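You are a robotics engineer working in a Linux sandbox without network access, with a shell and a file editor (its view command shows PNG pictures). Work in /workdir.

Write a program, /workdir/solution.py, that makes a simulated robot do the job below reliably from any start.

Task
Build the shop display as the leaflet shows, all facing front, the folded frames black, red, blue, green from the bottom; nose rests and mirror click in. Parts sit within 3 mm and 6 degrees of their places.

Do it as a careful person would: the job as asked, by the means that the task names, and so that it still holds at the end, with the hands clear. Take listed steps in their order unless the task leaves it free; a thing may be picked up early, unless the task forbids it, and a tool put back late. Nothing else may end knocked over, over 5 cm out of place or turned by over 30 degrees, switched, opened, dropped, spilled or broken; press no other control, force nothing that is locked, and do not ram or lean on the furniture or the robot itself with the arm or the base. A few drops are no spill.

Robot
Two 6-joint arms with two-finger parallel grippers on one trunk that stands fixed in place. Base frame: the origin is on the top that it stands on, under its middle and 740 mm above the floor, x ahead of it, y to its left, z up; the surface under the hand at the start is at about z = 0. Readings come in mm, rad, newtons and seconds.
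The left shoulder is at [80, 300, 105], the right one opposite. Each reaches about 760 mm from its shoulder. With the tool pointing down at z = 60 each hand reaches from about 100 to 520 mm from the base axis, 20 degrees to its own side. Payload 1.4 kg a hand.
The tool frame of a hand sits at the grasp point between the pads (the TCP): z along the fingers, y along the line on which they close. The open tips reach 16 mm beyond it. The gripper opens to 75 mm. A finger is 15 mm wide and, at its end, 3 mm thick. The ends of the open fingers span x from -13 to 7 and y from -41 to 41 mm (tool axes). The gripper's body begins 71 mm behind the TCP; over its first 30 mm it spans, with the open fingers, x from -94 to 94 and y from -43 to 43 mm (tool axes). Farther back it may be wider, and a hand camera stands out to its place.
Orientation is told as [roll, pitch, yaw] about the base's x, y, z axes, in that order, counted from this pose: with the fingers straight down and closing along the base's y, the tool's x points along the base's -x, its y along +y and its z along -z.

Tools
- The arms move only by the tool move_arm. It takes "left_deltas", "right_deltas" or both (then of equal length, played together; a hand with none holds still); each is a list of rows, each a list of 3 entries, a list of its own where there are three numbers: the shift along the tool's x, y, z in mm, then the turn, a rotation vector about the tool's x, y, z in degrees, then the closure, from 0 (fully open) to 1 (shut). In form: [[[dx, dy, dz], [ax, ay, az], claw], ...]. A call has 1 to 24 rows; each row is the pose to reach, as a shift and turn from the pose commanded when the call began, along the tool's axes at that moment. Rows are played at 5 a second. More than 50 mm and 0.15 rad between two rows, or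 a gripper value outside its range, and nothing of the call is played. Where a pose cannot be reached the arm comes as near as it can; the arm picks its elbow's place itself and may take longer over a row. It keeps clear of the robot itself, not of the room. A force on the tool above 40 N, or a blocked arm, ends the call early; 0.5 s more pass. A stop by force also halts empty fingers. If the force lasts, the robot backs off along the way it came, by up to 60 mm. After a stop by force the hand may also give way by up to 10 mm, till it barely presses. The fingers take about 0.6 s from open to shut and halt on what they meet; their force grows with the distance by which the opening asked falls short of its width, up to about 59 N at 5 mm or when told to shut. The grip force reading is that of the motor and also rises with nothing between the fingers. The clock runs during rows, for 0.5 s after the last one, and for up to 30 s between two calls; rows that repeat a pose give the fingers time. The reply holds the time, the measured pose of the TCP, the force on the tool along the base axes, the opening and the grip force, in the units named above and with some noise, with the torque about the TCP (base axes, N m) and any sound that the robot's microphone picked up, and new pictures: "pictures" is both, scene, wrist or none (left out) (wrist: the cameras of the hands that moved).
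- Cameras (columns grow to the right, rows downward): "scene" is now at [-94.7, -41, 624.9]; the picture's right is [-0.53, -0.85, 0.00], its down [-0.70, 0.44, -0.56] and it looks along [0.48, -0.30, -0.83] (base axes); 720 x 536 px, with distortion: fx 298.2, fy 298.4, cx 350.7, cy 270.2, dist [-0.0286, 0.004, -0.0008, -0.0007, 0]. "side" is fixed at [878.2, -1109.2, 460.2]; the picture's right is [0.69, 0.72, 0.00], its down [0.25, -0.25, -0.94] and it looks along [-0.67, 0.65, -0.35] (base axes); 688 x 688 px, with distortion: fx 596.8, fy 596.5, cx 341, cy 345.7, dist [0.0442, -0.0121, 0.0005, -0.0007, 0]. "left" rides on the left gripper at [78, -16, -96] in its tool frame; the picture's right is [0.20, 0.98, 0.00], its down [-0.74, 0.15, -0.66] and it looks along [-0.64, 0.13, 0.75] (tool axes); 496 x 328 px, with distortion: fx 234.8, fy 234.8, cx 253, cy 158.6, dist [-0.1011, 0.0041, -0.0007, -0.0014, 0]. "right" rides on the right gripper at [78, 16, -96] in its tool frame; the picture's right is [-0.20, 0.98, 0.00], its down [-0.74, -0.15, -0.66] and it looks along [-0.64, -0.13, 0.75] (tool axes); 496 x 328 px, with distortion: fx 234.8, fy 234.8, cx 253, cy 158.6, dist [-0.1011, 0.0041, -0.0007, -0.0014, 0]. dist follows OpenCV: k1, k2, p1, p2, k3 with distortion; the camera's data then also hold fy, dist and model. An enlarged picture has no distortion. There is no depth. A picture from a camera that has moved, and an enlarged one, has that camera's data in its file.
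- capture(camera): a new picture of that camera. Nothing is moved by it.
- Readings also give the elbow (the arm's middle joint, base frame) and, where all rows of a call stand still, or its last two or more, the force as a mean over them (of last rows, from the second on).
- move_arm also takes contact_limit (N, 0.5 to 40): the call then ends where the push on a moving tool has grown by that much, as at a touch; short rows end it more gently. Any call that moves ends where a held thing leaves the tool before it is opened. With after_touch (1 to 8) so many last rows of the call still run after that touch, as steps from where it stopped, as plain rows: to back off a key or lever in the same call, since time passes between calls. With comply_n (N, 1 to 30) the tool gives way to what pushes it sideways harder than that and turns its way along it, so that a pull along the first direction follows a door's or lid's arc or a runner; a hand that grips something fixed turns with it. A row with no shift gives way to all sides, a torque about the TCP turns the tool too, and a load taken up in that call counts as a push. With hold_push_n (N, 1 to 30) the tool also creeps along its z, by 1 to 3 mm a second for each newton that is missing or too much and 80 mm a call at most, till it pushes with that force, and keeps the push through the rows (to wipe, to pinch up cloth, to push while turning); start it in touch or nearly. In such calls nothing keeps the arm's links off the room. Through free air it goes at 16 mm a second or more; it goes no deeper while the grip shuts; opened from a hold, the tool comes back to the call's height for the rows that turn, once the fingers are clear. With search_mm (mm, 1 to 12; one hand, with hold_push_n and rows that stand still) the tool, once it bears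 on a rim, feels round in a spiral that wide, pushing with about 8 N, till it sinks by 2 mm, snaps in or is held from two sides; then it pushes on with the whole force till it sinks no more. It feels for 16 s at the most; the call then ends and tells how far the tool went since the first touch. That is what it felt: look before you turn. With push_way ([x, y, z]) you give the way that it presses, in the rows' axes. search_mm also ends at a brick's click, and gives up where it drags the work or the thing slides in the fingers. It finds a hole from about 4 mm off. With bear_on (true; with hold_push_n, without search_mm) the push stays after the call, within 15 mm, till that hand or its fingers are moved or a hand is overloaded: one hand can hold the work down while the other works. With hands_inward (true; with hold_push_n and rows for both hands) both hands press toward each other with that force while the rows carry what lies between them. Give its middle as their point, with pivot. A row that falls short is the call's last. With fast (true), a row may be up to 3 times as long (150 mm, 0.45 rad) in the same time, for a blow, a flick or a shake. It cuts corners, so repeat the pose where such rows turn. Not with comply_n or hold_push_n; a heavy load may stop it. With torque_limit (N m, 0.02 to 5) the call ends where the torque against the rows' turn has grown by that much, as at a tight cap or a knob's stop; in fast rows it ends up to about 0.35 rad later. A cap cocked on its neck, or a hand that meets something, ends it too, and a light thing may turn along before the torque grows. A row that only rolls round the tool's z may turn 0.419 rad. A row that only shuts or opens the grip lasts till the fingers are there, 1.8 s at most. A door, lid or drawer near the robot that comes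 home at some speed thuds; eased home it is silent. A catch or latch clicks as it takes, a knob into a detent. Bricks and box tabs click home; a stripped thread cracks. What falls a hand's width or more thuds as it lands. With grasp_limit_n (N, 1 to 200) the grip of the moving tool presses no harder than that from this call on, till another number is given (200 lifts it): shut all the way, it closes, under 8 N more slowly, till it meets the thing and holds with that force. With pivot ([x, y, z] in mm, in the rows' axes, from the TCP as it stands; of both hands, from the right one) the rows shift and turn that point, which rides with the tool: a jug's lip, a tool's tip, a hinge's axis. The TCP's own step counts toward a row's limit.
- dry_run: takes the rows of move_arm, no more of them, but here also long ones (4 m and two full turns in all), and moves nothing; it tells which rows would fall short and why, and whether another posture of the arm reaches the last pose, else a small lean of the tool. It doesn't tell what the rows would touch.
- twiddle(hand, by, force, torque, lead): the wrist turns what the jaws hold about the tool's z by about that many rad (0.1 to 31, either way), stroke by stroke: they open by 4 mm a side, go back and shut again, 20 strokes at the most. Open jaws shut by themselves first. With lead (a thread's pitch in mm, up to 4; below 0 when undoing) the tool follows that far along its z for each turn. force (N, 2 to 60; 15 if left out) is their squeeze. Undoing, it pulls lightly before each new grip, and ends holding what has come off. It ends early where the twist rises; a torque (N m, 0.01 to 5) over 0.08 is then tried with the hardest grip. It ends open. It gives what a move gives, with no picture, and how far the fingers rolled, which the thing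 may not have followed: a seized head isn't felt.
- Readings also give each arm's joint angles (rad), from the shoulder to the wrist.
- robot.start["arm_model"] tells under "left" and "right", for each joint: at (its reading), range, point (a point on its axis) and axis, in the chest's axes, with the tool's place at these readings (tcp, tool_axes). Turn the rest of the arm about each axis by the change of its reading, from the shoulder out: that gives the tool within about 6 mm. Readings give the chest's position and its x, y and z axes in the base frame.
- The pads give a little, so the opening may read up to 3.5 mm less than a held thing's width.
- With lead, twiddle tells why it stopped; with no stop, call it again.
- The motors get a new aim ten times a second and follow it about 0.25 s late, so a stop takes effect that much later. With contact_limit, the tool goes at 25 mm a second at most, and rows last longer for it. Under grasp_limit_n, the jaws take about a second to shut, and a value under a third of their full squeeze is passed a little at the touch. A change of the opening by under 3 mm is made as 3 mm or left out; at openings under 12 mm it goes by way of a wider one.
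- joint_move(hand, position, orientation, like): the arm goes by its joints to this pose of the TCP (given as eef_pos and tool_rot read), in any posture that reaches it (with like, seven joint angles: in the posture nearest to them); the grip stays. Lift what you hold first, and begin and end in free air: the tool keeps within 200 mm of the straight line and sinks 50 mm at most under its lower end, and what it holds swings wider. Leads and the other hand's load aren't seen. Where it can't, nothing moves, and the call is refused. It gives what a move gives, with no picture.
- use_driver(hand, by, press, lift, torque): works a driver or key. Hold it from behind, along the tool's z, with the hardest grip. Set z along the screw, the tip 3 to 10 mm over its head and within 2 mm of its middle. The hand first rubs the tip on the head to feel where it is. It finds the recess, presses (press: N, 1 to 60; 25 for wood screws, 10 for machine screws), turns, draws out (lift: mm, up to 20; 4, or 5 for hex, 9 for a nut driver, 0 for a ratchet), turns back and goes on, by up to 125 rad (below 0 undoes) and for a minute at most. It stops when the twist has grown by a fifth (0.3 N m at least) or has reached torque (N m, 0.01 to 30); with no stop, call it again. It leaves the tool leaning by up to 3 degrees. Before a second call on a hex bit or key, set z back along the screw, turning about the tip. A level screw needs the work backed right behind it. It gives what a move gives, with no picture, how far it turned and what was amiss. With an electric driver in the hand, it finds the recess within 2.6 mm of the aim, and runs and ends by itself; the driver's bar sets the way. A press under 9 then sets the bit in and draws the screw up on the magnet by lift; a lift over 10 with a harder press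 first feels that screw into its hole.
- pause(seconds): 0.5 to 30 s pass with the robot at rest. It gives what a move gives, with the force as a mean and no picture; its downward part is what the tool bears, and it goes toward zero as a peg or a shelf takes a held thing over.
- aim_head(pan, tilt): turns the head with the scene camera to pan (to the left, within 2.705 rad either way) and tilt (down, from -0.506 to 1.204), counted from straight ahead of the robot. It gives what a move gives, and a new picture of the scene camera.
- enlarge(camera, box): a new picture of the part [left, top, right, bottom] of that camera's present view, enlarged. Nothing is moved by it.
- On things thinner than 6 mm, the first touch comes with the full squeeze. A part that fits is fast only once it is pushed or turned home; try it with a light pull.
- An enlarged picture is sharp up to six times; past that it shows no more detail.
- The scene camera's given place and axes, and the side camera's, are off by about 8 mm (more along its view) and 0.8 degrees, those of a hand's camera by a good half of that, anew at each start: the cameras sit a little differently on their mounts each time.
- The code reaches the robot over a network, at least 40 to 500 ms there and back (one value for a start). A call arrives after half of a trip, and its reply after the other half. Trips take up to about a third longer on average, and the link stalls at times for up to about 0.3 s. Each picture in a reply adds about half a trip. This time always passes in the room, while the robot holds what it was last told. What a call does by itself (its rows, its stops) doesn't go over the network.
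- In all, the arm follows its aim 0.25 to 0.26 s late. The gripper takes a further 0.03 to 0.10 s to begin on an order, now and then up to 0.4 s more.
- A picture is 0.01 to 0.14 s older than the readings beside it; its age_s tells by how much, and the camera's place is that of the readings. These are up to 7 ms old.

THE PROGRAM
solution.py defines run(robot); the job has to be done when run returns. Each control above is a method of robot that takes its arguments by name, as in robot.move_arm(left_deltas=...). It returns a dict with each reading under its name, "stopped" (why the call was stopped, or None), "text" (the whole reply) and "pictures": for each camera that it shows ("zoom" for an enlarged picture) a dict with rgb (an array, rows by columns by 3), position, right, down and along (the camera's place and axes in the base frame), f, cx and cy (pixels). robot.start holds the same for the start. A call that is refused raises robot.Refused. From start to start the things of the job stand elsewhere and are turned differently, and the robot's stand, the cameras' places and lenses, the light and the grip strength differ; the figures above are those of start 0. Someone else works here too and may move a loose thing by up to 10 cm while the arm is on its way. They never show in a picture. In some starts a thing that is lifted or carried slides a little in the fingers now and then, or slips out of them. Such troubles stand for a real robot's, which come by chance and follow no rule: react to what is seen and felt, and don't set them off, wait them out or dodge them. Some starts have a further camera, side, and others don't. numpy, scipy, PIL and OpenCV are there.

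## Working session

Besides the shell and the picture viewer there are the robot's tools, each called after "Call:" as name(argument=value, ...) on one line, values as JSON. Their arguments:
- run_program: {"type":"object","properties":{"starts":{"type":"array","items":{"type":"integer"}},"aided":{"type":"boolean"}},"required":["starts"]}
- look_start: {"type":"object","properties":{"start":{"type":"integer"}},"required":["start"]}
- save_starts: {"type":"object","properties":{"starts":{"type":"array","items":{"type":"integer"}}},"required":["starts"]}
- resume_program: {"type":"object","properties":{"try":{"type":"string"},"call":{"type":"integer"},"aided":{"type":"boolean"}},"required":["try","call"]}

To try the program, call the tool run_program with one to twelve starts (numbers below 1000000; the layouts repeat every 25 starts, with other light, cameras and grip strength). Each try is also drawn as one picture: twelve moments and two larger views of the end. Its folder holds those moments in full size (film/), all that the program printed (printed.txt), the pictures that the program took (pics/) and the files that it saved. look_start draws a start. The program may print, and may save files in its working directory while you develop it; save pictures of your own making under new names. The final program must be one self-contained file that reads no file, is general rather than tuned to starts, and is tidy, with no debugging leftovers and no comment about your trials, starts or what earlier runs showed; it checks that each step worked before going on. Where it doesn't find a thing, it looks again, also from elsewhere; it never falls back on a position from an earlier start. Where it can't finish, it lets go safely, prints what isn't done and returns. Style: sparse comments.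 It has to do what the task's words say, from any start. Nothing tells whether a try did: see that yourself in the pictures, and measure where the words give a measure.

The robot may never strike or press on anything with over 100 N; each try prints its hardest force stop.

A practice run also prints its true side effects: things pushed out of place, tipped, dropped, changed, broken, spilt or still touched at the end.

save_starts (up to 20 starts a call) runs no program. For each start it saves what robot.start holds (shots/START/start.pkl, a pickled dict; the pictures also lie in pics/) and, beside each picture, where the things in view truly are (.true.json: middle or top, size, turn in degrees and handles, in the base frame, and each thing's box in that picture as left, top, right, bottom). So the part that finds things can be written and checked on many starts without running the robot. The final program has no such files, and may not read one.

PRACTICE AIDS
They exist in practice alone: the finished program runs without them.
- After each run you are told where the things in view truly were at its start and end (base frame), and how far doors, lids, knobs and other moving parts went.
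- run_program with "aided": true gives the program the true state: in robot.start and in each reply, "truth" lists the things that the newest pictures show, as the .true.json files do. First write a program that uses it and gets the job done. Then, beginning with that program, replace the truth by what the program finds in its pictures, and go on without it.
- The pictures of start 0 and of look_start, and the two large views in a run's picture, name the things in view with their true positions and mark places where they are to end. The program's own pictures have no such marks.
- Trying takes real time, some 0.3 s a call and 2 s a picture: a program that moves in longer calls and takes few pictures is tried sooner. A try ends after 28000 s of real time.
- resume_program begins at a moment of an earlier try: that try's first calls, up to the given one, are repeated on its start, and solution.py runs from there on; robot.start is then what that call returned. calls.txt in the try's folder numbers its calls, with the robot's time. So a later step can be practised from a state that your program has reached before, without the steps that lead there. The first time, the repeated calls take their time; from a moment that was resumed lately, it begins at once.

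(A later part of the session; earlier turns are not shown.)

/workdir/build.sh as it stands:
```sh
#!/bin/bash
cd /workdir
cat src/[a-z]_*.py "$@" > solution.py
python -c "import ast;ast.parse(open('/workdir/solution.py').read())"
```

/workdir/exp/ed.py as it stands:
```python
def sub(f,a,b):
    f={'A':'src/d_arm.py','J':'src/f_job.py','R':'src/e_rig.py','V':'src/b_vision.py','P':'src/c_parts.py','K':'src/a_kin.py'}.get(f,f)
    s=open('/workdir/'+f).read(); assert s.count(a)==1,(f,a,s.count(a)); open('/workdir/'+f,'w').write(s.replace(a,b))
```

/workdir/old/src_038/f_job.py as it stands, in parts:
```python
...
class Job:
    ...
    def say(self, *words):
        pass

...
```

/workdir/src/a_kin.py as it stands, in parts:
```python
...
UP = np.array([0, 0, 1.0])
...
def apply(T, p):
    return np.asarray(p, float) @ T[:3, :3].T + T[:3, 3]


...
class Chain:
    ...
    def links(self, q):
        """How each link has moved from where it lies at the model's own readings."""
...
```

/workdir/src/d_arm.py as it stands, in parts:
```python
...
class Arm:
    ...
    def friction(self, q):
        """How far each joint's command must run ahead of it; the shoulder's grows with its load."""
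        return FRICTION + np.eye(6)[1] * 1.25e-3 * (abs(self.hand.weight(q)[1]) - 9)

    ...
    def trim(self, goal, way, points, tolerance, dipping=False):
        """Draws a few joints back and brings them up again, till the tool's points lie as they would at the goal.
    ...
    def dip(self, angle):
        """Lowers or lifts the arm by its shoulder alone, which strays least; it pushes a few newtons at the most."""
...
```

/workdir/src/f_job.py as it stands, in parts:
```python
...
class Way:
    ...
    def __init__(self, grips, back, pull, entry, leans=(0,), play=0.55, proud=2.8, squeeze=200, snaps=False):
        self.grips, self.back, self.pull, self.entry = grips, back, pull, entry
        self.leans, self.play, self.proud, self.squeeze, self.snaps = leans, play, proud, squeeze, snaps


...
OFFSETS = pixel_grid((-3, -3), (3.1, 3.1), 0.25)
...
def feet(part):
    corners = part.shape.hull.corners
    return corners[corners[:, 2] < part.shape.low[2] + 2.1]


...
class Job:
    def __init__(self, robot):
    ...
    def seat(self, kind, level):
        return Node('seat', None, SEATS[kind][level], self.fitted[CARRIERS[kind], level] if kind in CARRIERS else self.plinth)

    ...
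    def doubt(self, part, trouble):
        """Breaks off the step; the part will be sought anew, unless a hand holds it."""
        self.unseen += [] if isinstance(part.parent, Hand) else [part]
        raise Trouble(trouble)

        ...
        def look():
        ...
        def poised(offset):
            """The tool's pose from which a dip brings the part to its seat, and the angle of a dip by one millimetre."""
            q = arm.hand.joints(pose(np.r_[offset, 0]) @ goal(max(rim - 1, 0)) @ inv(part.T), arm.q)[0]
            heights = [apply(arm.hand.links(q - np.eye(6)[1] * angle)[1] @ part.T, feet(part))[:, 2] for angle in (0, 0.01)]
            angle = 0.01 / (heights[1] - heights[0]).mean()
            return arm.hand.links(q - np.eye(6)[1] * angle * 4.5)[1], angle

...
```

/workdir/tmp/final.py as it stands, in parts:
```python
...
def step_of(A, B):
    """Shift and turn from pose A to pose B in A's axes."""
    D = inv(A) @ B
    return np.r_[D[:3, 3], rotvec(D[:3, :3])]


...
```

```bash
cd /workdir/exp && python wind.py 039 040 041 2>&1 | tail -30; cat t184.py; grep -n -A40 "header" ../runs/041_start184/say.txt | grep -v look | sed -n 1,60p | cut -c1-200
```

```text
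('grasp', 'frame') 140 trims mean 3.8 excess pct50/90/97/max [ 2.  6.  8. 13.] >20: 0
('grasp', 'header') 71 trims mean 2.4 excess pct50/90/97/max [ 1.  6.  8. 10.] >20: 0
('grasp', 'mirror') 33 trims mean 2.6 excess pct50/90/97/max [ 2.  6.  8. 11.] >20: 0
('grasp', 'panel') 70 trims mean 2.8 excess pct50/90/97/max [1. 3. 4. 6.] >20: 0
('grasp', 'plate') 35 trims mean 4.3 excess pct50/90/97/max [3. 7. 7. 7.] >20: 0
('grasp', 'rest') 135 trims mean 3.9 excess pct50/90/97/max [ 3.  7. 12. 16.] >20: 0
('grasp', 'shelf') 143 trims mean 3.0 excess pct50/90/97/max [ 2.  4.  7. 17.] >20: 0
('grasp', 'stage') 47 trims mean 5.1 excess pct50/90/97/max [ 3.  7. 10. 12.] >20: 0
('hover', 'frame') 139 trims mean 3.5 excess pct50/90/97/max [1. 4. 5. 9.] >20: 0
('hover', 'header') 102 trims mean 8.5 excess pct50/90/97/max [ 4. 12. 36. 96.] >20: 7
('hover', 'mirror') 39 trims mean 7.3 excess pct50/90/97/max [ 3.  8. 12. 15.] >20: 0
('hover', 'panel') 72 trims mean 4.1 excess pct50/90/97/max [1. 4. 5. 6.] >20: 0
('hover', 'plate') 33 trims mean 5.0 excess pct50/90/97/max [ 2.  7. 16. 28.] >20: 1
('hover', 'rest') 143 trims mean 4.1 excess pct50/90/97/max [2. 4. 6. 9.] >20: 0
('hover', 'shelf') 126 trims mean 3.5 excess pct50/90/97/max [2. 4. 5. 8.] >20: 0
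('hover', 'stage') 9 trims mean 1.3 excess pct50/90/97/max [0. 1. 2. 3.] >20: 0
039_start161 636 hover header0 22 [ 0.  2.  0.  0. 36.  5.]
039_start161 651 hover header0 10 [ 0.  2.  0.  0. 28.  3.]
039_start161 662 hover header0 3 [ 0.  2.  0.  0. 24.  2.]
040_start165 637 hover plate0 27 [ 0. 24. 28.  1. 10.  2.]
041_start184 766 hover header0 36 [ 1.  2.  0.  0. 96. 11.]
041_start184 819 hover header0 33 [ 9.  1.  6.  0. 90.  8.]
041_start184 876 hover header0 36 [ 6.  1.  1.  0. 86. 10.]
041_start184 898 hover header0 11 [ 6.  1.  0.  0. 27.  5.]
from lib import *
import sys
run=sys.argv[1]; a,b=int(sys.argv[2]),int(sys.argv[3])
S=sys.argv[4]; d,L=logof(run)
ns=[n for n in states(run) if a-30<=n<=b]
rig=Loader(open(f'{d}/state_{ns[0]:04d}.pkl','rb')).load()[0]
last=None
for e in L:
    if not a<=e['n']<=b: continue
    if e['name']=='aims':
        print('      by',e['kw']['by'],'aim-q',((e['kw']['aims'][-1]-e['kw']['q'])*1000).round(0),'sag',(e['kw']['sag']*1000).round(0)); continue
    if e['n'] in ns:
        rig=Loader(open(f"{d}/state_{e['n']:04d}.pkl",'rb')).load()[0]
        pl=[t for t in rig.things if t.name=='plinth'][0]
        print(e['n'],'LOOK plinth',pl.world()[:3,3],np.degrees(rotvec(pl.world()[:3,:3])))
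    r=e['r']
    if ''+S+'_eef_pos' in r and e['name']!='pause':
        print(e['n'],e['name'],np.array(r[''+S+'_eef_pos']),np.degrees(r[''+S+'_tool_rot']).round(1),'F',np.array(r[''+S+'_wrist_force']),'q',np.array(r[''+S+'_joint angles'])[MOVING].round(3).tolist(),r.get('stopped') or '',r.get('heard') or '')
3:0 == 0 expect strip plinth rack header plate shelf shelf shelf shelf
4-0 == 1 calibrate
5-12 note found 1 rack [ 283.73 -523.08    0.01] -0.18
10-28 == 2 install panel 0
11-28 plan panel 7.00 [ 278.33 -502.27   16.04]
14-43 grasp panel [-0.4 -0.4 0.0 | -0.5 0.1 0.1]
15-44 closed 7.40
17-48 held [-0.6 0.2 -0.1 | -0.0 -0.1 -0.3]
22-69 hover 0 [0. 0.] [0.1 0.0 0.1 | 0.2 -0.1 -0.1] [0.28 0.19 0.23]
23-70 dipped [-0.31 -0.19 -2.89] [-1.5  0.4 -1.2]
24-71 lowered [0.5 -0.1 -0.4 | -0.0 -0.2 -0.1] [-1.  -0.1  3.6]
26-77 seated panel [-0.4 0.0 -0.2 | -0.0 -0.0 0.0] 1.00 
27-77 == 3 install panel 1
28-77 plan panel 7.00 [ 280.11 -557.49   16.08]
31-90 grasp panel [-0.3 -0.6 -0.7 | -0.2 0.2 0.7]
32-91 closed 7.40
34-95 held [-0.0 0.3 -1.1 | 0.4 -0.2 -0.1]
37-107 hover 0 [0. 0.] [0.6 0.6 0.6 | 0.2 0.0 0.2] [0.35 0.33 0.33]
38-110 dipped [-0.59  0.78 -1.37] [-1.7  1.3  1.1]
39-111 lowered [0.2 0.1 9.9 | -0.2 -0.0 -0.2] [ 4.8 -0.8 13.7]
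41-120 hover 0 [ 0.  -0.5] [0.2 0.4 0.2 | 0.3 0.2 -0.2] [0.38 0.36 0.35]
42-122 dipped [-0.3   0.2  -3.07] [-1.2  0.  -0.2]
43-123 lowered [0.2 -0.8 0.9 | -0.2 -0.1 0.0] [ 0.3 -0.3  0.4]
45-127 haul 15 gone 0.38 [ 264.84 -329.48   -0.25] -1.46 [-0.4 -0.2 -0.8 | 0.3 0.0 -0.1] 
47-131 haul 17.32 gone 0.13 [ 264.81 -329.45   -0.26] -1.42 [-0.1 -0.0 -1.0 | 0.2 0.1 -0.1] 
49-135 haul 19.72 gone 1.34 [ 265.92 -329.86   -0.27] -1.21 [-0.3 0.1 -1.1 | 0.3 -0.2 0.1] 
51-139 haul 21.70 gone 0.63 [ 266.37 -330.18   -0.28] -1.11 [-0.3 -0.2 -1.0 | 0.4 -0.4 0.1] 
53-143 haul 23.93 gone 32.63 [ 295.91 -344.     -0.29] -0.82 [1.7 2.6 -1.5 | 2.7 -6.9 -0.2] 
55-147 haul 18.93 gone 1.48 [ 296.62 -343.57   -0.28] -0.40 [-2.6 0.2 -5.0 | 0.3 -2.1 -0.5] 
57-153 seated panel [-0.0 -0.7 -0.5 | -0.1 -0.1 0.2] 1.00 
58-153 == 4 install shelf 0
59-153 plan shelf 6.73 [410.35 -65.38  -0.08]
62-164 grasp shelf [0.0 0.1 -0.4 | -0.1 0.2 -0.1]
63-165 closed 43.70
65-169 held [0.0 -0.4 -0.0 | 0.4 -0.1 -0.1]
68-181 hover 0 [0. 0.] [-0.5 0.3 0.4 | -0.3 0.0 0.1] [0.33 0.3  0.38]
69-183 dipped [-1.34  0.48 -5.39] [-2.8 -0.8 -0.2]
70-184 lowered [-0.4 0.7 0.3 | -0.1 0.2 0.0] [2.  0.8 1.4]
72-190 seated shelf [-0.4 -0.1 0.5 | 0.1 -0.0 -0.1] 1.00 
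73-190 == 5 install shelf 1
74-190 plan shelf 7.00 [329.46 -74.26  -0.  ]
77-206 grasp shelf [0.4 0.0 0.3 | -0.4 0.1 0.1]
78-207 closed 43.40
80-211 held [-0.0 0.2 0.1 | 0.1 -0.3 0.1]
83-223 hover 0 [0. 0.] [-0.4 0.0 -0.2 | -0.2 -0.1 -0.1] [0.32 0.3  0.32]
84-224 dipped [-0.61  0.67 -3.6 ] [-0.7  0.4 -0.4]
85-225 lowered [0.0 0.3 0.4 | -0.1 -0.1 0.1] [2.5 0.1 2.3]
87-231 seated shelf [-0.1 -0.2 0.5 | 0.0 -0.2 -0.0] 1.00 
88-231 == 6 install shelf 2
89-231 plan shelf 7.00 [256.35 -72.63   0.09]
92-244 grasp shelf [0.0 -0.1 -0.4 | 0.1 0.1 -0.1]
93-245 closed 43.40
95-249 held [-0.1 1.1 -1.0 | 0.2 0.0 0.0]
98-262 hover 0 [0. 0.] [-0.1 -0.2 0.2 | -0.4 -0.3 -0.1] [0.27 0.26 0.28]
99-263 dipped [-0.49  0.1  -3.73] [-2.3  1.4 -1. ]
100-264 lowered [-0.2 -0.6 0.5 | -0.1 -0.2 -0.3] [ 2.4 -0.1  2.7]
102-270 seated shelf [-0.6 0.0 0.5 | 0.1 -0.1 -0.3] 1.00 
103-270 == 7 install shelf 3
104-270 plan shelf 7.00 [188.54 -79.85   0.1 ]
107-281 grasp shelf [0.2 0.3 -0.7 | -0.0 -0.0 -0.1]
```

```bash
cd /workdir/exp && awk '$1>=690 && $1<=960' ../runs/041_start184/say.txt | grep -v look | cut -c1-200; echo; awk '$1>=580 && $1<=690' ../runs/039_start161/say.txt | grep -v look | cut -c1-200; python t184.py 041_start184 715 770 left | cut -c1-220
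```

```text
690 held [0.3 -0.8 -0.6 | -0.1 -0.1 -0.2]
707 grasp header [-1.0 0.4 0.0 | -0.1 -0.3 0.8]
708 closed 3.10
766 hover 0 [0. 0.] [0.0 7.5 -0.4 | -0.5 0.2 -2.6] [0.81 0.66 1.03]
769 dipped [ 7.89 -1.61  0.24] [0.6 4.4 0.1]
819 hover 0 [0. 0.] [-1.9 -5.6 0.8 | -0.1 -0.3 2.2] [1.05 0.85 1.66]
822 dipped [-6.83 -1.69  0.01] [-1.2  3.6  0.5]
876 hover 0 [0. 0.] [-1.9 0.8 0.6 | -1.3 -0.2 1.8] [1.37 0.93 2.06]
877 dipped [ 2.74 -1.64 -1.27] [-1.3  1.8 -0.6]
898 hover 0 [0. 0.] [1.7 1.6 0.9 | 0.3 0.5 -1.7] [0.53 0.4  0.85]
900 dipped [0.46 0.3  0.24] [-1.   3.2  0. ]
906 seated header [0.3 -1.1 -1.0 | -0.8 2.1 -0.5] 1.00 
906 trouble the header does not sit well
908 plan header 7.00 [ 171.77 -358.99  157.56]
921 grasp header [-0.6 -0.0 -0.8 | -0.2 -0.7 0.5]
922 closed 3.10
926 held [0.4 1.1 -1.3 | 1.1 -0.3 0.0]
958 hover 0 [0. 0.] [0.1 -0.1 -0.2 | 0.1 -0.1 0.0] [0.64 0.42 1.03]

588 grasp header [-0.8 0.4 -0.6 | 0.2 -0.4 -0.8]
589 closed 3.00
636 hover 0 [0. 0.] [0.1 0.5 0.2 | 0.2 0.2 -0.5] [0.93 0.4  1.33]
637 dipped [-0.32 -0.08 -7.16] [-1.3  3.  -1.2]
651 hover 0 [0. 0.] [-0.8 -1.3 -1.1 | 0.2 -0.1 0.2] [0.79 0.52 1.26]
653 dipped [-0.93  0.43  0.86] [0.5 1.5 1.3]
662 hover 0 [0. 0.] [2.2 0.1 1.1 | -0.0 0.1 -0.1] [0.71 0.47 1.2 ]
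665 dipped [-1.26 -0.14  0.55] [0.2 3.1 0.7]
671 seated header [0.6 -1.1 -1.1 | -0.4 -0.3 -0.2] 1.00 
671 == 19 install mirror 0
671 plan mirror 7.00 [142.17  93.5   13.52]
682 grasp mirror [0.4 -0.3 -0.7 | 0.6 0.4 -0.2]
683 closed 8.10
687 held [0.8 -2.0 -0.3 | -0.3 -0.3 -0.1]
715 joint_move [296.4  24.3 144.2] [-11.  -65.1 -62.7] F [-0.9 -0.2 -0.1] q [0.62, -0.288, 2.372, 0.017, 0.956, -0.237]  
716 move_arm [ 179.  -270.6  246. ] [ -8.5 -64.1 -78.8] F [ 0.2  2.9 -0.9] q [1.309, 0.478, 1.129, 0.421, 1.361, -0.03]  
      by follow aim-q [  2.   2. -17.  -2. -27.   2.] sag [-1.  3. -7.  3. -2.  1.]
717 move_arm [ 180.8 -271.5  245.2] [ -8.5 -64.  -78.5] F [ 0.9 -1.   2.3] q [1.306, 0.485, 1.122, 0.424, 1.365, -0.028]  
      by settle aim-q [ 1. -4.  0. -0. -5. -1.] sag [-1.  3. -7.  3. -2.  1.]
720 LOOK plinth [ 298.95 -343.82   19.45] [-0.01  0.05 -0.5 ]
721 move_arm [ 179.2 -271.   245.3] [-12.5 -67.3 -74.7] F [ 2.  -4.   1.7] q [1.304, 0.435, 1.246, 0.286, 1.354, 0.0]  
      by slide aim-q [  3. -27.  20. -23. -37.  13.] sag [ 0. -1. -3.  1. -4. -0.]
722 move_arm [ 179.3 -271.   244.5] [-13.2 -67.1 -74. ] F [ 1.2  1.6 -1.3] q [1.302, 0.436, 1.246, 0.286, 1.351, 0.005]  
      by trim aim-q [  2.  -3.  -3.  11. -38.  12.] sag [ 0. -1. -3.  1. -4. -0.]
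723 move_arm [ 179.2 -271.   244.6] [-13.3 -67.1 -73.8] F [ 0.7 -0.8 -0.1] q [1.302, 0.436, 1.246, 0.286, 1.351, 0.005]  
      by trim aim-q [  1.  -2.  -3.   8. -46.  16.] sag [ 1. -2. -3.  1. -4. -0.]
724 move_arm [ 179.1 -271.   244.7] [-13.2 -67.2 -74. ] F [ 0.7 -0.2 -0.1] q [1.302, 0.436, 1.246, 0.286, 1.349, 0.003]  
      by trim aim-q [  1.  -2.  -3.   7. -48.  19.] sag [ 1. -2. -3.  1. -4. -0.]
725 move_arm [ 179.3 -270.8  244.7] [-14.3 -67.1 -73. ] F [ 0.5 -0.9  0. ] q [1.3, 0.436, 1.246, 0.286, 1.346, 0.01]  
      by trim aim-q [  3.  -2.  -3.   5. -49.  15.] sag [ 1. -2. -3.  1. -4. -0.]
726 move_arm [ 179.2 -270.8  244.7] [-14.9 -67.  -72.4] F [ 0.7 -0.3 -0.3] q [1.299, 0.436, 1.246, 0.286, 1.344, 0.014]  
      by trim aim-q [  3.  -2.  -3.   2. -55.  15.] sag [ 2. -2. -3.  1. -4. -0.]
727 move_arm [ 179.2 -270.8  245.8] [-14.9 -67.2 -72.6] F [ 0.   2.1 -0.7] q [1.299, 0.435, 1.248, 0.284, 1.34, 0.012]  
      by trim aim-q [  3.  20.  -4.   2. -56.   2.] sag [ 3. -2. -3.  1. -4. -0.]
728 move_arm [ 179.3 -270.8  246.4] [-15.5 -67.2 -72. ] F [ 0.5  0.1 -1. ] q [1.299, 0.433, 1.246, 0.284, 1.339, 0.016]  
      by trim aim-q [  4.  -2.  -3.  -1. -61.  17.] sag [ 3. -2. -4.  1. -4.  1.]
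729 move_arm [ 179.8 -270.6  246.4] [-16.1 -67.2 -71.5] F [ 0.7 -0.3 -0.6] q [1.295, 0.435, 1.246, 0.283, 1.332, 0.019]  
      by trim aim-q [  7.  -2.  -3.  -1. -59.  16.] sag [ 4. -2. -3.  1. -4.  1.]
730 move_arm [ 179.7 -270.5  246.5] [-17.1 -67.1 -70.5] F [ 1.9 -0.8 -0.7] q [1.293, 0.435, 1.248, 0.283, 1.332, 0.026]  
      by trim aim-q [  6.  -2.  -4.  -3. -69.  15.] sag [ 5. -2. -3.  1. -4.  1.]
733 LOOK plinth [ 298.99 -343.77   19.45] [-0.    0.05 -0.52]
734 move_arm [ 180.2 -270.5  245.6] [-17.7 -67.  -70.4] F [1.  1.8 0. ] q [1.29, 0.435, 1.248, 0.283, 1.319, 0.024]  
      by trim aim-q [  9.  22.  -4.  -7. -73.   3.] sag [ 6. -2. -4.  1. -4.  1.]
735 move_arm [ 180.2 -270.6  246.4] [-18.8 -66.9 -69.2] F [ 1.   1.  -2.2] q [1.29, 0.435, 1.246, 0.283, 1.318, 0.033]  
      by trim aim-q [  9.  -2.  -2. -12. -84.  19.] sag [ 8. -2. -4.  1. -4.  2.]
736 move_arm [ 178.7 -271.4  246.2] [-13.7 -67.4 -73.9] F [ 1.8  0.7 -0.1] q [1.3, 0.435, 1.248, 0.283, 1.342, 0.003]  
      by trim aim-q [ 20.  -1.  -4.  -8. -28.  -6.] sag [ 8. -2. -3.  1. -4.  2.]
737 move_arm [ 178.9 -271.2  246.2] [-14.5 -67.4 -73.3] F [ 1.1  0.2 -1.4] q [1.299, 0.435, 1.246, 0.283, 1.335, 0.007]  
      by trim aim-q [ 11.  -2.  -2. -11. -85.  22.] sag [ 8. -1. -3.  1. -6.  2.]
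738 move_arm [ 178.9 -271.2  246.2] [-15.6 -67.3 -72.3] F [ 0.3  2.  -0.8] q [1.297, 0.435, 1.246, 0.283, 1.332, 0.014]  
      by trim aim-q [ 11.  -2.  -3. -12. -90.  23.] sag [10. -1. -3.  1. -6.  2.]
739 move_arm [ 179.  -271.1  246.3] [-16.4 -67.2 -71.5] F [ 2.1 -0.4  0.1] q [1.295, 0.435, 1.248, 0.281, 1.328, 0.019]  
      by trim aim-q [ 12.  -1.  -4. -12. -94.  22.] sag [11. -2. -3.  1. -6.  2.]
740 move_arm [ 178.8 -271.1  246.4] [-17.2 -67.1 -70.6] F [1.4 0.1 0.4] q [1.295, 0.435, 1.248, 0.281, 1.328, 0.026]  
      by trim aim-q [  12.   -1.   -4.  -16. -101.   19.] sag [12. -1. -4.  1. -6.  2.]
741 move_arm [ 179.3 -271.4  245.5] [-17.4 -67.1 -70.7] F [ 0.9  3.2 -0.3] q [1.293, 0.438, 1.248, 0.279, 1.321, 0.024]  
      by trim aim-q [ 14.  21.  -4. -15. -98.   4.] sag [12. -1. -4.  1. -6.  2.]
742 move_arm [ 180.  -271.1  246.2] [-18.2 -67.1 -70. ] F [ 1.   1.7 -1.2] q [1.29, 0.436, 1.246, 0.279, 1.316, 0.028]  
      by trim aim-q [  16.   -1.   -3.  -18. -102.   24.] sag [13. -1. -4.  1. -6.  3.]
745 LOOK plinth [ 298.63 -343.83   19.45] [-0.    0.05 -0.6 ]
746 move_arm [ 179.9 -271.1  246.4] [-19.9 -66.9 -68.4] F [ 1.7  1.5 -0.2] q [1.288, 0.436, 1.246, 0.279, 1.311, 0.038]  
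      by trim aim-q [  17.   -1.   -3.  -20. -113.   18.] sag [15. -1. -3.  1. -6.  3.]
747 move_arm [ 177.4 -272.4  245.2] [-13.2 -67.4 -74.4] F [ 2.4  2.1 -0.2] q [1.306, 0.436, 1.246, 0.279, 1.347, 0.003]  
      by trim aim-q [ 24.  20.  -4.  -0. -43.  -3.] sag [16. -1. -3.  1. -6.  3.]
748 move_arm [ 177.2 -272.5  245.1] [-12.8 -67.5 -75.2] F [ 1.6  3.5 -0.7] q [1.304, 0.438, 1.246, 0.279, 1.34, -0.003]  
      by trim aim-q [  18.   17.   -3.    1. -116.   -1.] sag [16. -1. -3.  0. -9.  3.]
749 move_arm [ 177.5 -272.1  245.2] [-13.6 -67.5 -74.6] F [2.1 0.5 1. ] q [1.302, 0.436, 1.248, 0.279, 1.333, 0.0]  
      by trim aim-q [  20.   18.   -5.    1. -117.   24.] sag [17. -1. -3.  0. -9.  3.]
750 move_arm [ 177.4 -272.2  245.7] [-14.3 -67.5 -73.9] F [ 3.4  0.1 -0.4] q [1.3, 0.436, 1.248, 0.278, 1.332, 0.005]  
      by trim aim-q [  19.   -1.   -4.  -19. -125.   26.] sag [19. -1. -4.  1. -9.  3.]
751 move_arm [ 177.5 -272.2  245.7] [-15.  -67.5 -73.2] F [2.2 0.8 0.5] q [1.3, 0.436, 1.248, 0.276, 1.33, 0.009]  
      by trim aim-q [  20.   -1.   -4.  -17. -128.   25.] sag [19. -1. -4.  1. -9.  3.]
752 move_arm [ 177.7 -272.2  244.8] [-15.8 -67.3 -72.6] F [ 0.5  3.8 -1.5] q [1.297, 0.438, 1.248, 0.278, 1.323, 0.012]  
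      by trim aim-q [  22.   16.   -4.   -1. -127.   24.] sag [20. -1. -4.  1. -9.  3.]
753 move_arm [ 177.7 -272.3  245.6] [-16.4 -67.4 -72.1] F [ 2.2  0.6 -1.1] q [1.295, 0.438, 1.248, 0.276, 1.319, 0.016]  
      by trim aim-q [  21.   -1.   -4.  -19. -132.   26.] sag [20. -1. -4. -0. -9.  3.]
754 move_arm [ 173.6 -272.2  245.4] [-19.5 -67.1 -70.6] F [ 1.3  2.3 -0.8] q [1.293, 0.44, 1.248, 0.278, 1.285, 0.024]  
      by trim aim-q [  23.   15.   -3.   -2. -105.   22.] sag [20. -1. -4. -0. -9.  3.]
757 LOOK plinth [ 298.41 -343.92   19.45] [-0.    0.05 -0.63]
758 move_arm [ 179.4 -272.2  245.2] [-19.6 -67.  -68.2] F [ 1.9  0.3 -1. ] q [1.292, 0.44, 1.246, 0.276, 1.323, 0.04]  
      by trim aim-q [ 21.  -1.  -2. -25. -34.  16.] sag [20. -1. -3. -1. -9.  3.]
759 move_arm [ 173.8 -272.5  246.1] [-20.7 -67.1 -69.4] F [1.3 0.3 0.1] q [1.292, 0.44, 1.246, 0.274, 1.283, 0.033]  
      by trim aim-q [  21.   -1.   -3.  -24. -109.   -3.] sag [20. -1. -3. -1. -9.  3.]
760 move_arm [ 179.6 -272.3  245.7] [-19.7 -67.  -68.2] F [ 2.1  0.  -0.4] q [1.292, 0.44, 1.246, 0.274, 1.321, 0.04]  
      by trim aim-q [ 20.  -1.  -3. -26. -38.  15.] sag [20. -1. -3. -1. -9.  3.]
761 move_arm [ 174.3 -272.5  246.4] [-20.3 -67.2 -69.8] F [ 2.   0.5 -0.2] q [1.292, 0.44, 1.246, 0.272, 1.285, 0.03]  
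      by trim aim-q [  20.   -1.   -3.  -25. -110.    2.] sag [20. -1. -3. -1. -9.  3.]
762 move_arm [ 179.2 -272.6  245.9] [-19.6 -67.1 -68.5] F [ 1.7 -0.5 -1. ] q [1.292, 0.44, 1.246, 0.274, 1.316, 0.038]  
      by trim aim-q [ 20.  -1.  -2. -27. -41.  14.] sag [20. -1. -3. -1. -9.  3.]
763 move_arm [ 174.5 -272.8  246.4] [-20.9 -67.2 -69.3] F [ 1.8 -0.4 -1.6] q [1.29, 0.44, 1.246, 0.272, 1.279, 0.031]  
      by trim aim-q [  22.   -2.   -3.  -25. -107.    2.] sag [ 20.  -1.  -2.  -1. -11.   3.]
764 move_arm [ 179.7 -272.5  246.1] [-19.8 -67.2 -68.5] F [ 2.   0.5 -0.4] q [1.288, 0.44, 1.246, 0.272, 1.311, 0.037]  
      by trim aim-q [ 21.  -1.  -3. -26. -38.  18.] sag [ 20.  -2.  -3.  -1. -11.   3.]
765 move_arm [ 174.3 -272.4  246.5] [-21.9 -67.  -68.3] F [ 1.8 -0.9  0. ] q [1.288, 0.44, 1.246, 0.272, 1.278, 0.038]  
      by trim aim-q [  20.   -1.   -3.   -2. -107.   18.] sag [ 20.  -1.  -3.  -1. -11.   3.]
766 move_arm [ 179.4 -272.4  246.1] [-20.2 -67.1 -68.2] F [ 1.8  0.3 -0.2] q [1.288, 0.44, 1.246, 0.271, 1.309, 0.04]  
      by trim aim-q [ 20.  -1.  -3. -27. -41.  18.] sag [ 20.  -1.  -3.  -1. -11.   3.]
767 move_arm [ 179.4 -273.3  244. ] [-18.7 -67.  -68.9] F [1.  2.2 0.6] q [1.295, 0.443, 1.246, 0.272, 1.33, 0.037]  
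      by dip aim-q [ 13.  23.  -3.  -2. -33.   6.] sag [ 20.  -1.  -3.  -1. -11.   3.]
768 move_arm [ 178.2 -273.9  243.9] [-18.  -67.1 -69.2] F [0.8 3.7 0.4] q [1.3, 0.443, 1.246, 0.271, 1.342, 0.037]  
      by dip aim-q [ 15.  28.  -3.  -1. -23.   3.] sag [ 20.  -1.  -3.  -1. -11.   3.]
769 move_arm [ 177.6 -275.5  243.5] [-17.5 -67.3 -69.5] F [0.6 4.4 0.1] q [1.306, 0.445, 1.246, 0.267, 1.351, 0.037]  
      by dip aim-q [ 16.  31.  -2.   3. -20.   3.] sag [ 20.  -1.  -3.  -1. -11.   3.]
770 move_arm [ 177.4 -275.5  245.6] [-17.3 -67.5 -69.3] F [ 1.7  0.2 -2.2] q [1.307, 0.443, 1.244, 0.267, 1.358, 0.038]  
      by dip aim-q [ 18. -27.  -1.  -2. -18.   2.] sag [ 20.  -1.  -3.  -1. -11.   3.]
```

```bash
cd /workdir/exp && cat > e42.py <<'EOF'
from ed import sub
sub('A','''        Before a dip, it matters little where the shoulder stands.
        """
        for attempt in range(9):
''','''        Before a dip, it matters little where the shoulder stands. Tells whether the joints were free to turn.
        """
        sag = self.sag
        for attempt in range(9):
''')
sub('A','''            self.sag = np.clip(self.sag + 0.6 * np.clip(q - self.q, -0.004, 0.004) * (1 - chosen), -0.02, 0.02)
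''','''            self.sag = np.clip(self.sag + 0.6 * np.clip(q - self.q, -0.004, 0.004) * (1 - chosen), -0.02, 0.02)
            if (self.drag - self.friction(q)).max() > 0.02:
                self.drag, self.sag = np.tile(self.friction(q), (2, 1)), sag
                return False
        return True
''')
sub('J','''    entry: how far above its seat it first can touch; leans: the angles at which it goes in;
    play: how closely it is lined up; proud: how high it may stand once it is in;
''','''    entry: how far above its seat it first can touch; leans: the angles at which it goes in;
    gap: how far above that it is lined up; play: how closely; proud: how high it may stand once it is in;
''')
sub('J','''    def __init__(self, grips, back, pull, entry, leans=(0,), play=0.55, proud=2.8, squeeze=200, snaps=False):
        self.grips, self.back, self.pull, self.entry = grips, back, pull, entry
        self.leans, self.play, self.proud, self.squeeze, self.snaps = leans, play, proud, squeeze, snaps
''','''    def __init__(self, grips, back, pull, entry, leans=(0,), gap=4.5, play=0.55, proud=2.8, squeeze=200, snaps=False):
        self.grips, self.back, self.pull, self.entry, self.leans = grips, back, pull, entry, leans
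        self.gap, self.play, self.proud, self.squeeze, self.snaps = gap, play, proud, squeeze, snaps
''')
sub('J',"[-65, -55, -75], 4, 20), 24, 26, 22),","[-65, -55, -75], 4, 20), 24, 26, 22, gap=7),")
sub('J','''        odds = np.exp(-(OFFSETS ** 2).sum(-1) / 2)
''','''        odds, above = np.exp(-(OFFSETS ** 2).sum(-1) / 2), way.gap
''')
sub('J','''            return arm.hand.links(q - np.eye(6)[1] * angle * 4.5)[1], angle
''','''            return arm.hand.links(q - np.eye(6)[1] * angle * above)[1], angle

        def line_up(offset, tolerance):
            """A load that is caught on something is lifted, and is lined up that much higher."""
            nonlocal above
            while not arm.trim(poised(offset)[0], -UP, apply(part.T, feet(part)), tolerance, dipping=True) and above < 13:
                self.say('note', 'caught', above)
                above += 3
                arm.dip(-poised(offset)[1] * 4)
                look()
''')
sub('J','''                arm.trim(poised(offset)[0], -UP, apply(part.T, feet(part)), tolerance, dipping=True)
                if look() < 0.7:
                    break
            T, angle = poised(offset)
            arm.trim(T, -UP, apply(part.T, feet(part)), way.play if seat.parent else 1.5, dipping=True)
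''','''                line_up(offset, tolerance)
                if look() < 0.7:
                    break
            line_up(offset, way.play if seat.parent else 1.5)
            T, angle = poised(offset)
''')
sub('J','''                    rim = 0  # it can slide along its slots, so it is lined up anew just above their floor
''','''                    rim, above = 0, 4.5  # it can slide along its slots, so it is lined up anew just above their floor
''')
EOF
python e42.py && cd .. && grep -n "T, angle = poised" -A3 src/f_job.py && grep -n "def gap" src/*.py
```

```text
409:            T, angle = poised(offset)
410-            self.say('hover', lean, offset, step_of(T, arm.hand.T), self.belief.doubt(part, seat))
411-            arm.dip(angle * misfit(part, goal(max(rim - 3, lowest)))[1])
412-            landed = (apply(part.world(), feet(part)) - apply(goal(0), feet(part))).mean(0)
src/a_kin.py:58:def gap(A, B):
```

```bash
cd /workdir/exp && cat > e42b.py <<'EOF'
from ed import sub
sub('J',"    gap: how far above that it is lined up;","    hover: how far above that it is lined up;")
sub('J',"leans=(0,), gap=4.5, play","leans=(0,), hover=4.5, play")
sub('J',"self.gap, self.play, self.proud, self.squeeze, self.snaps = gap, play","self.hover, self.play, self.proud, self.squeeze, self.snaps = hover, play")
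sub('J',"24, 26, 22, gap=7),","24, 26, 22, hover=7),")
sub('J',"way.gap\n","way.hover\n")
sub('J','''            T, angle = poised(offset)
            self.say('hover', lean, offset, step_of(T, arm.hand.T), self.belief.doubt(part, seat))
''','''            angle = poised(offset)[1]
            self.say('hover', lean, offset, step_of(poised(offset)[0], arm.hand.T), self.belief.doubt(part, seat))
''')
EOF
python e42b.py && cd .. && ./build.sh exp/dev.py && cat dev.json && cp -r src old/src_042 && sed -n 360,432p src/f_job.py; df -h /workdir | tail -1
```

```text
{"stop":99}
        self.targets[part] = seat
        lean = self.rate_seat(arm, part, arm.hold._replace(T=inv(part.T)), seat.world())[1]
        rim, lowest = (0, -1.5) if not seat.parent else (0, 0.5) if kind_of(part) == 'frame' else (way.entry, -1.5)
        odds, above = np.exp(-(OFFSETS ** 2).sum(-1) / 2), way.hover

        def goal(height):
            return raised(leaned(part, seat.world(), lean), height)

        def look():
            before = inv(seat.world()) @ part.world()
            if seat.parent:
                self.belief.loosen(seat.line()[-1], spread([0.2, 0.2, 0], [0, 0, 0.08]))
            self.confirm(arm, part)
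            if not arm.holds():
                raise Trouble(f'the {part.name} has slipped out of the fingers')
            group = [thing for thing in self.things if thing.line()[-1] is seat.line()[-1]]
            if group and self.rig.latest.share(*group) < 0.4:
                self.doubt(group[0], f'the {group[0].name} is not where it should be')
            return misfit(part, seat.world() @ before)[0]

        def poised(offset):
            """The tool's pose from which a dip brings the part to its seat, and the angle of a dip by one millimetre."""
            q = arm.hand.joints(pose(np.r_[offset, 0]) @ goal(max(rim - 1, 0)) @ inv(part.T), arm.q)[0]
            heights = [apply(arm.hand.links(q - np.eye(6)[1] * angle)[1] @ part.T, feet(part))[:, 2] for angle in (0, 0.01)]
            angle = 0.01 / (heights[1] - heights[0]).mean()
            return arm.hand.links(q - np.eye(6)[1] * angle * above)[1], angle

        def line_up(offset, tolerance):
            """A load that is caught on something is lifted, and is lined up that much higher."""
            nonlocal above
            while not arm.trim(poised(offset)[0], -UP, apply(part.T, feet(part)), tolerance, dipping=True) and above < 13:
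                self.say('note', 'caught', above)
                above += 3
                arm.dip(-poised(offset)[1] * 4)
                look()

        if seat.parent and kind_of(part) in REGRIPPED and arm.hand.joints(goal(0) @ inv(part.T))[1] > 2:
            raise Trouble(f'the {part.name} is held so that its seat is out of reach')
        arm.travel(arm.reached([goal(way.entry + more) @ inv(part.T) for more in (12, 8, 5)]))
        arm.settle(arm.q, 1.7)
        look()
        arm.slide(raised(poised(np.zeros(2))[0], 1))
        for attempt in range(9):
            offset = OFFSETS[np.unravel_index(cv2.blur(odds, (5, 5)).argmax(), odds.shape)] * (rim > 0)
            for tolerance in (1, 0.7, 0.7) if seat.parent else ():
                line_up(offset, tolerance)
                if look() < 0.7:
                    break
            line_up(offset, way.play if seat.parent else 1.5)
            angle = poised(offset)[1]
            self.say('hover', lean, offset, step_of(poised(offset)[0], arm.hand.T), self.belief.doubt(part, seat))
            arm.dip(angle * misfit(part, goal(max(rim - 3, lowest)))[1])
            landed = (apply(part.world(), feet(part)) - apply(goal(0), feet(part))).mean(0)
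            self.say('dipped', landed - UP * rim, arm.force)
            if not rim and landed[2] < way.proud and (not seat.parent or misfit(part, goal(0))[0] < 1 + 0.25 * attempt):
                return
            if rim and landed[2] < rim - 1.2:
                if part.name == 'header':
                    rim, above = 0, 4.5  # it can slide along its slots, so it is lined up anew just above their floor
                    arm.slide(raised(poised(np.zeros(2))[0], 1), 1.5)
                    continue
                arm.slide(goal(-1) @ inv(part.T), 1.5)
                self.say('lowered', step_of(goal(0), part.world()), arm.force)
                if misfit(part, goal(0))[1] < way.proud:
                    return
            odds[np.abs(OFFSETS - landed[:2]).max(-1) < 0.65] *= 0.3
            if misfit(part, goal(rim))[1] < -3:
                arm.slide(raised(arm.hand.T, -misfit(part, goal(rim))[1]))
            arm.dip(-angle * 4)
        raise Trouble(f'the {part.name} does not go in')

    def press(self, arm, part):
        """Pushes the part down, each time harder, till it is heard to snap in."""
/dev/vda        252G   24G   58G  30% /
```

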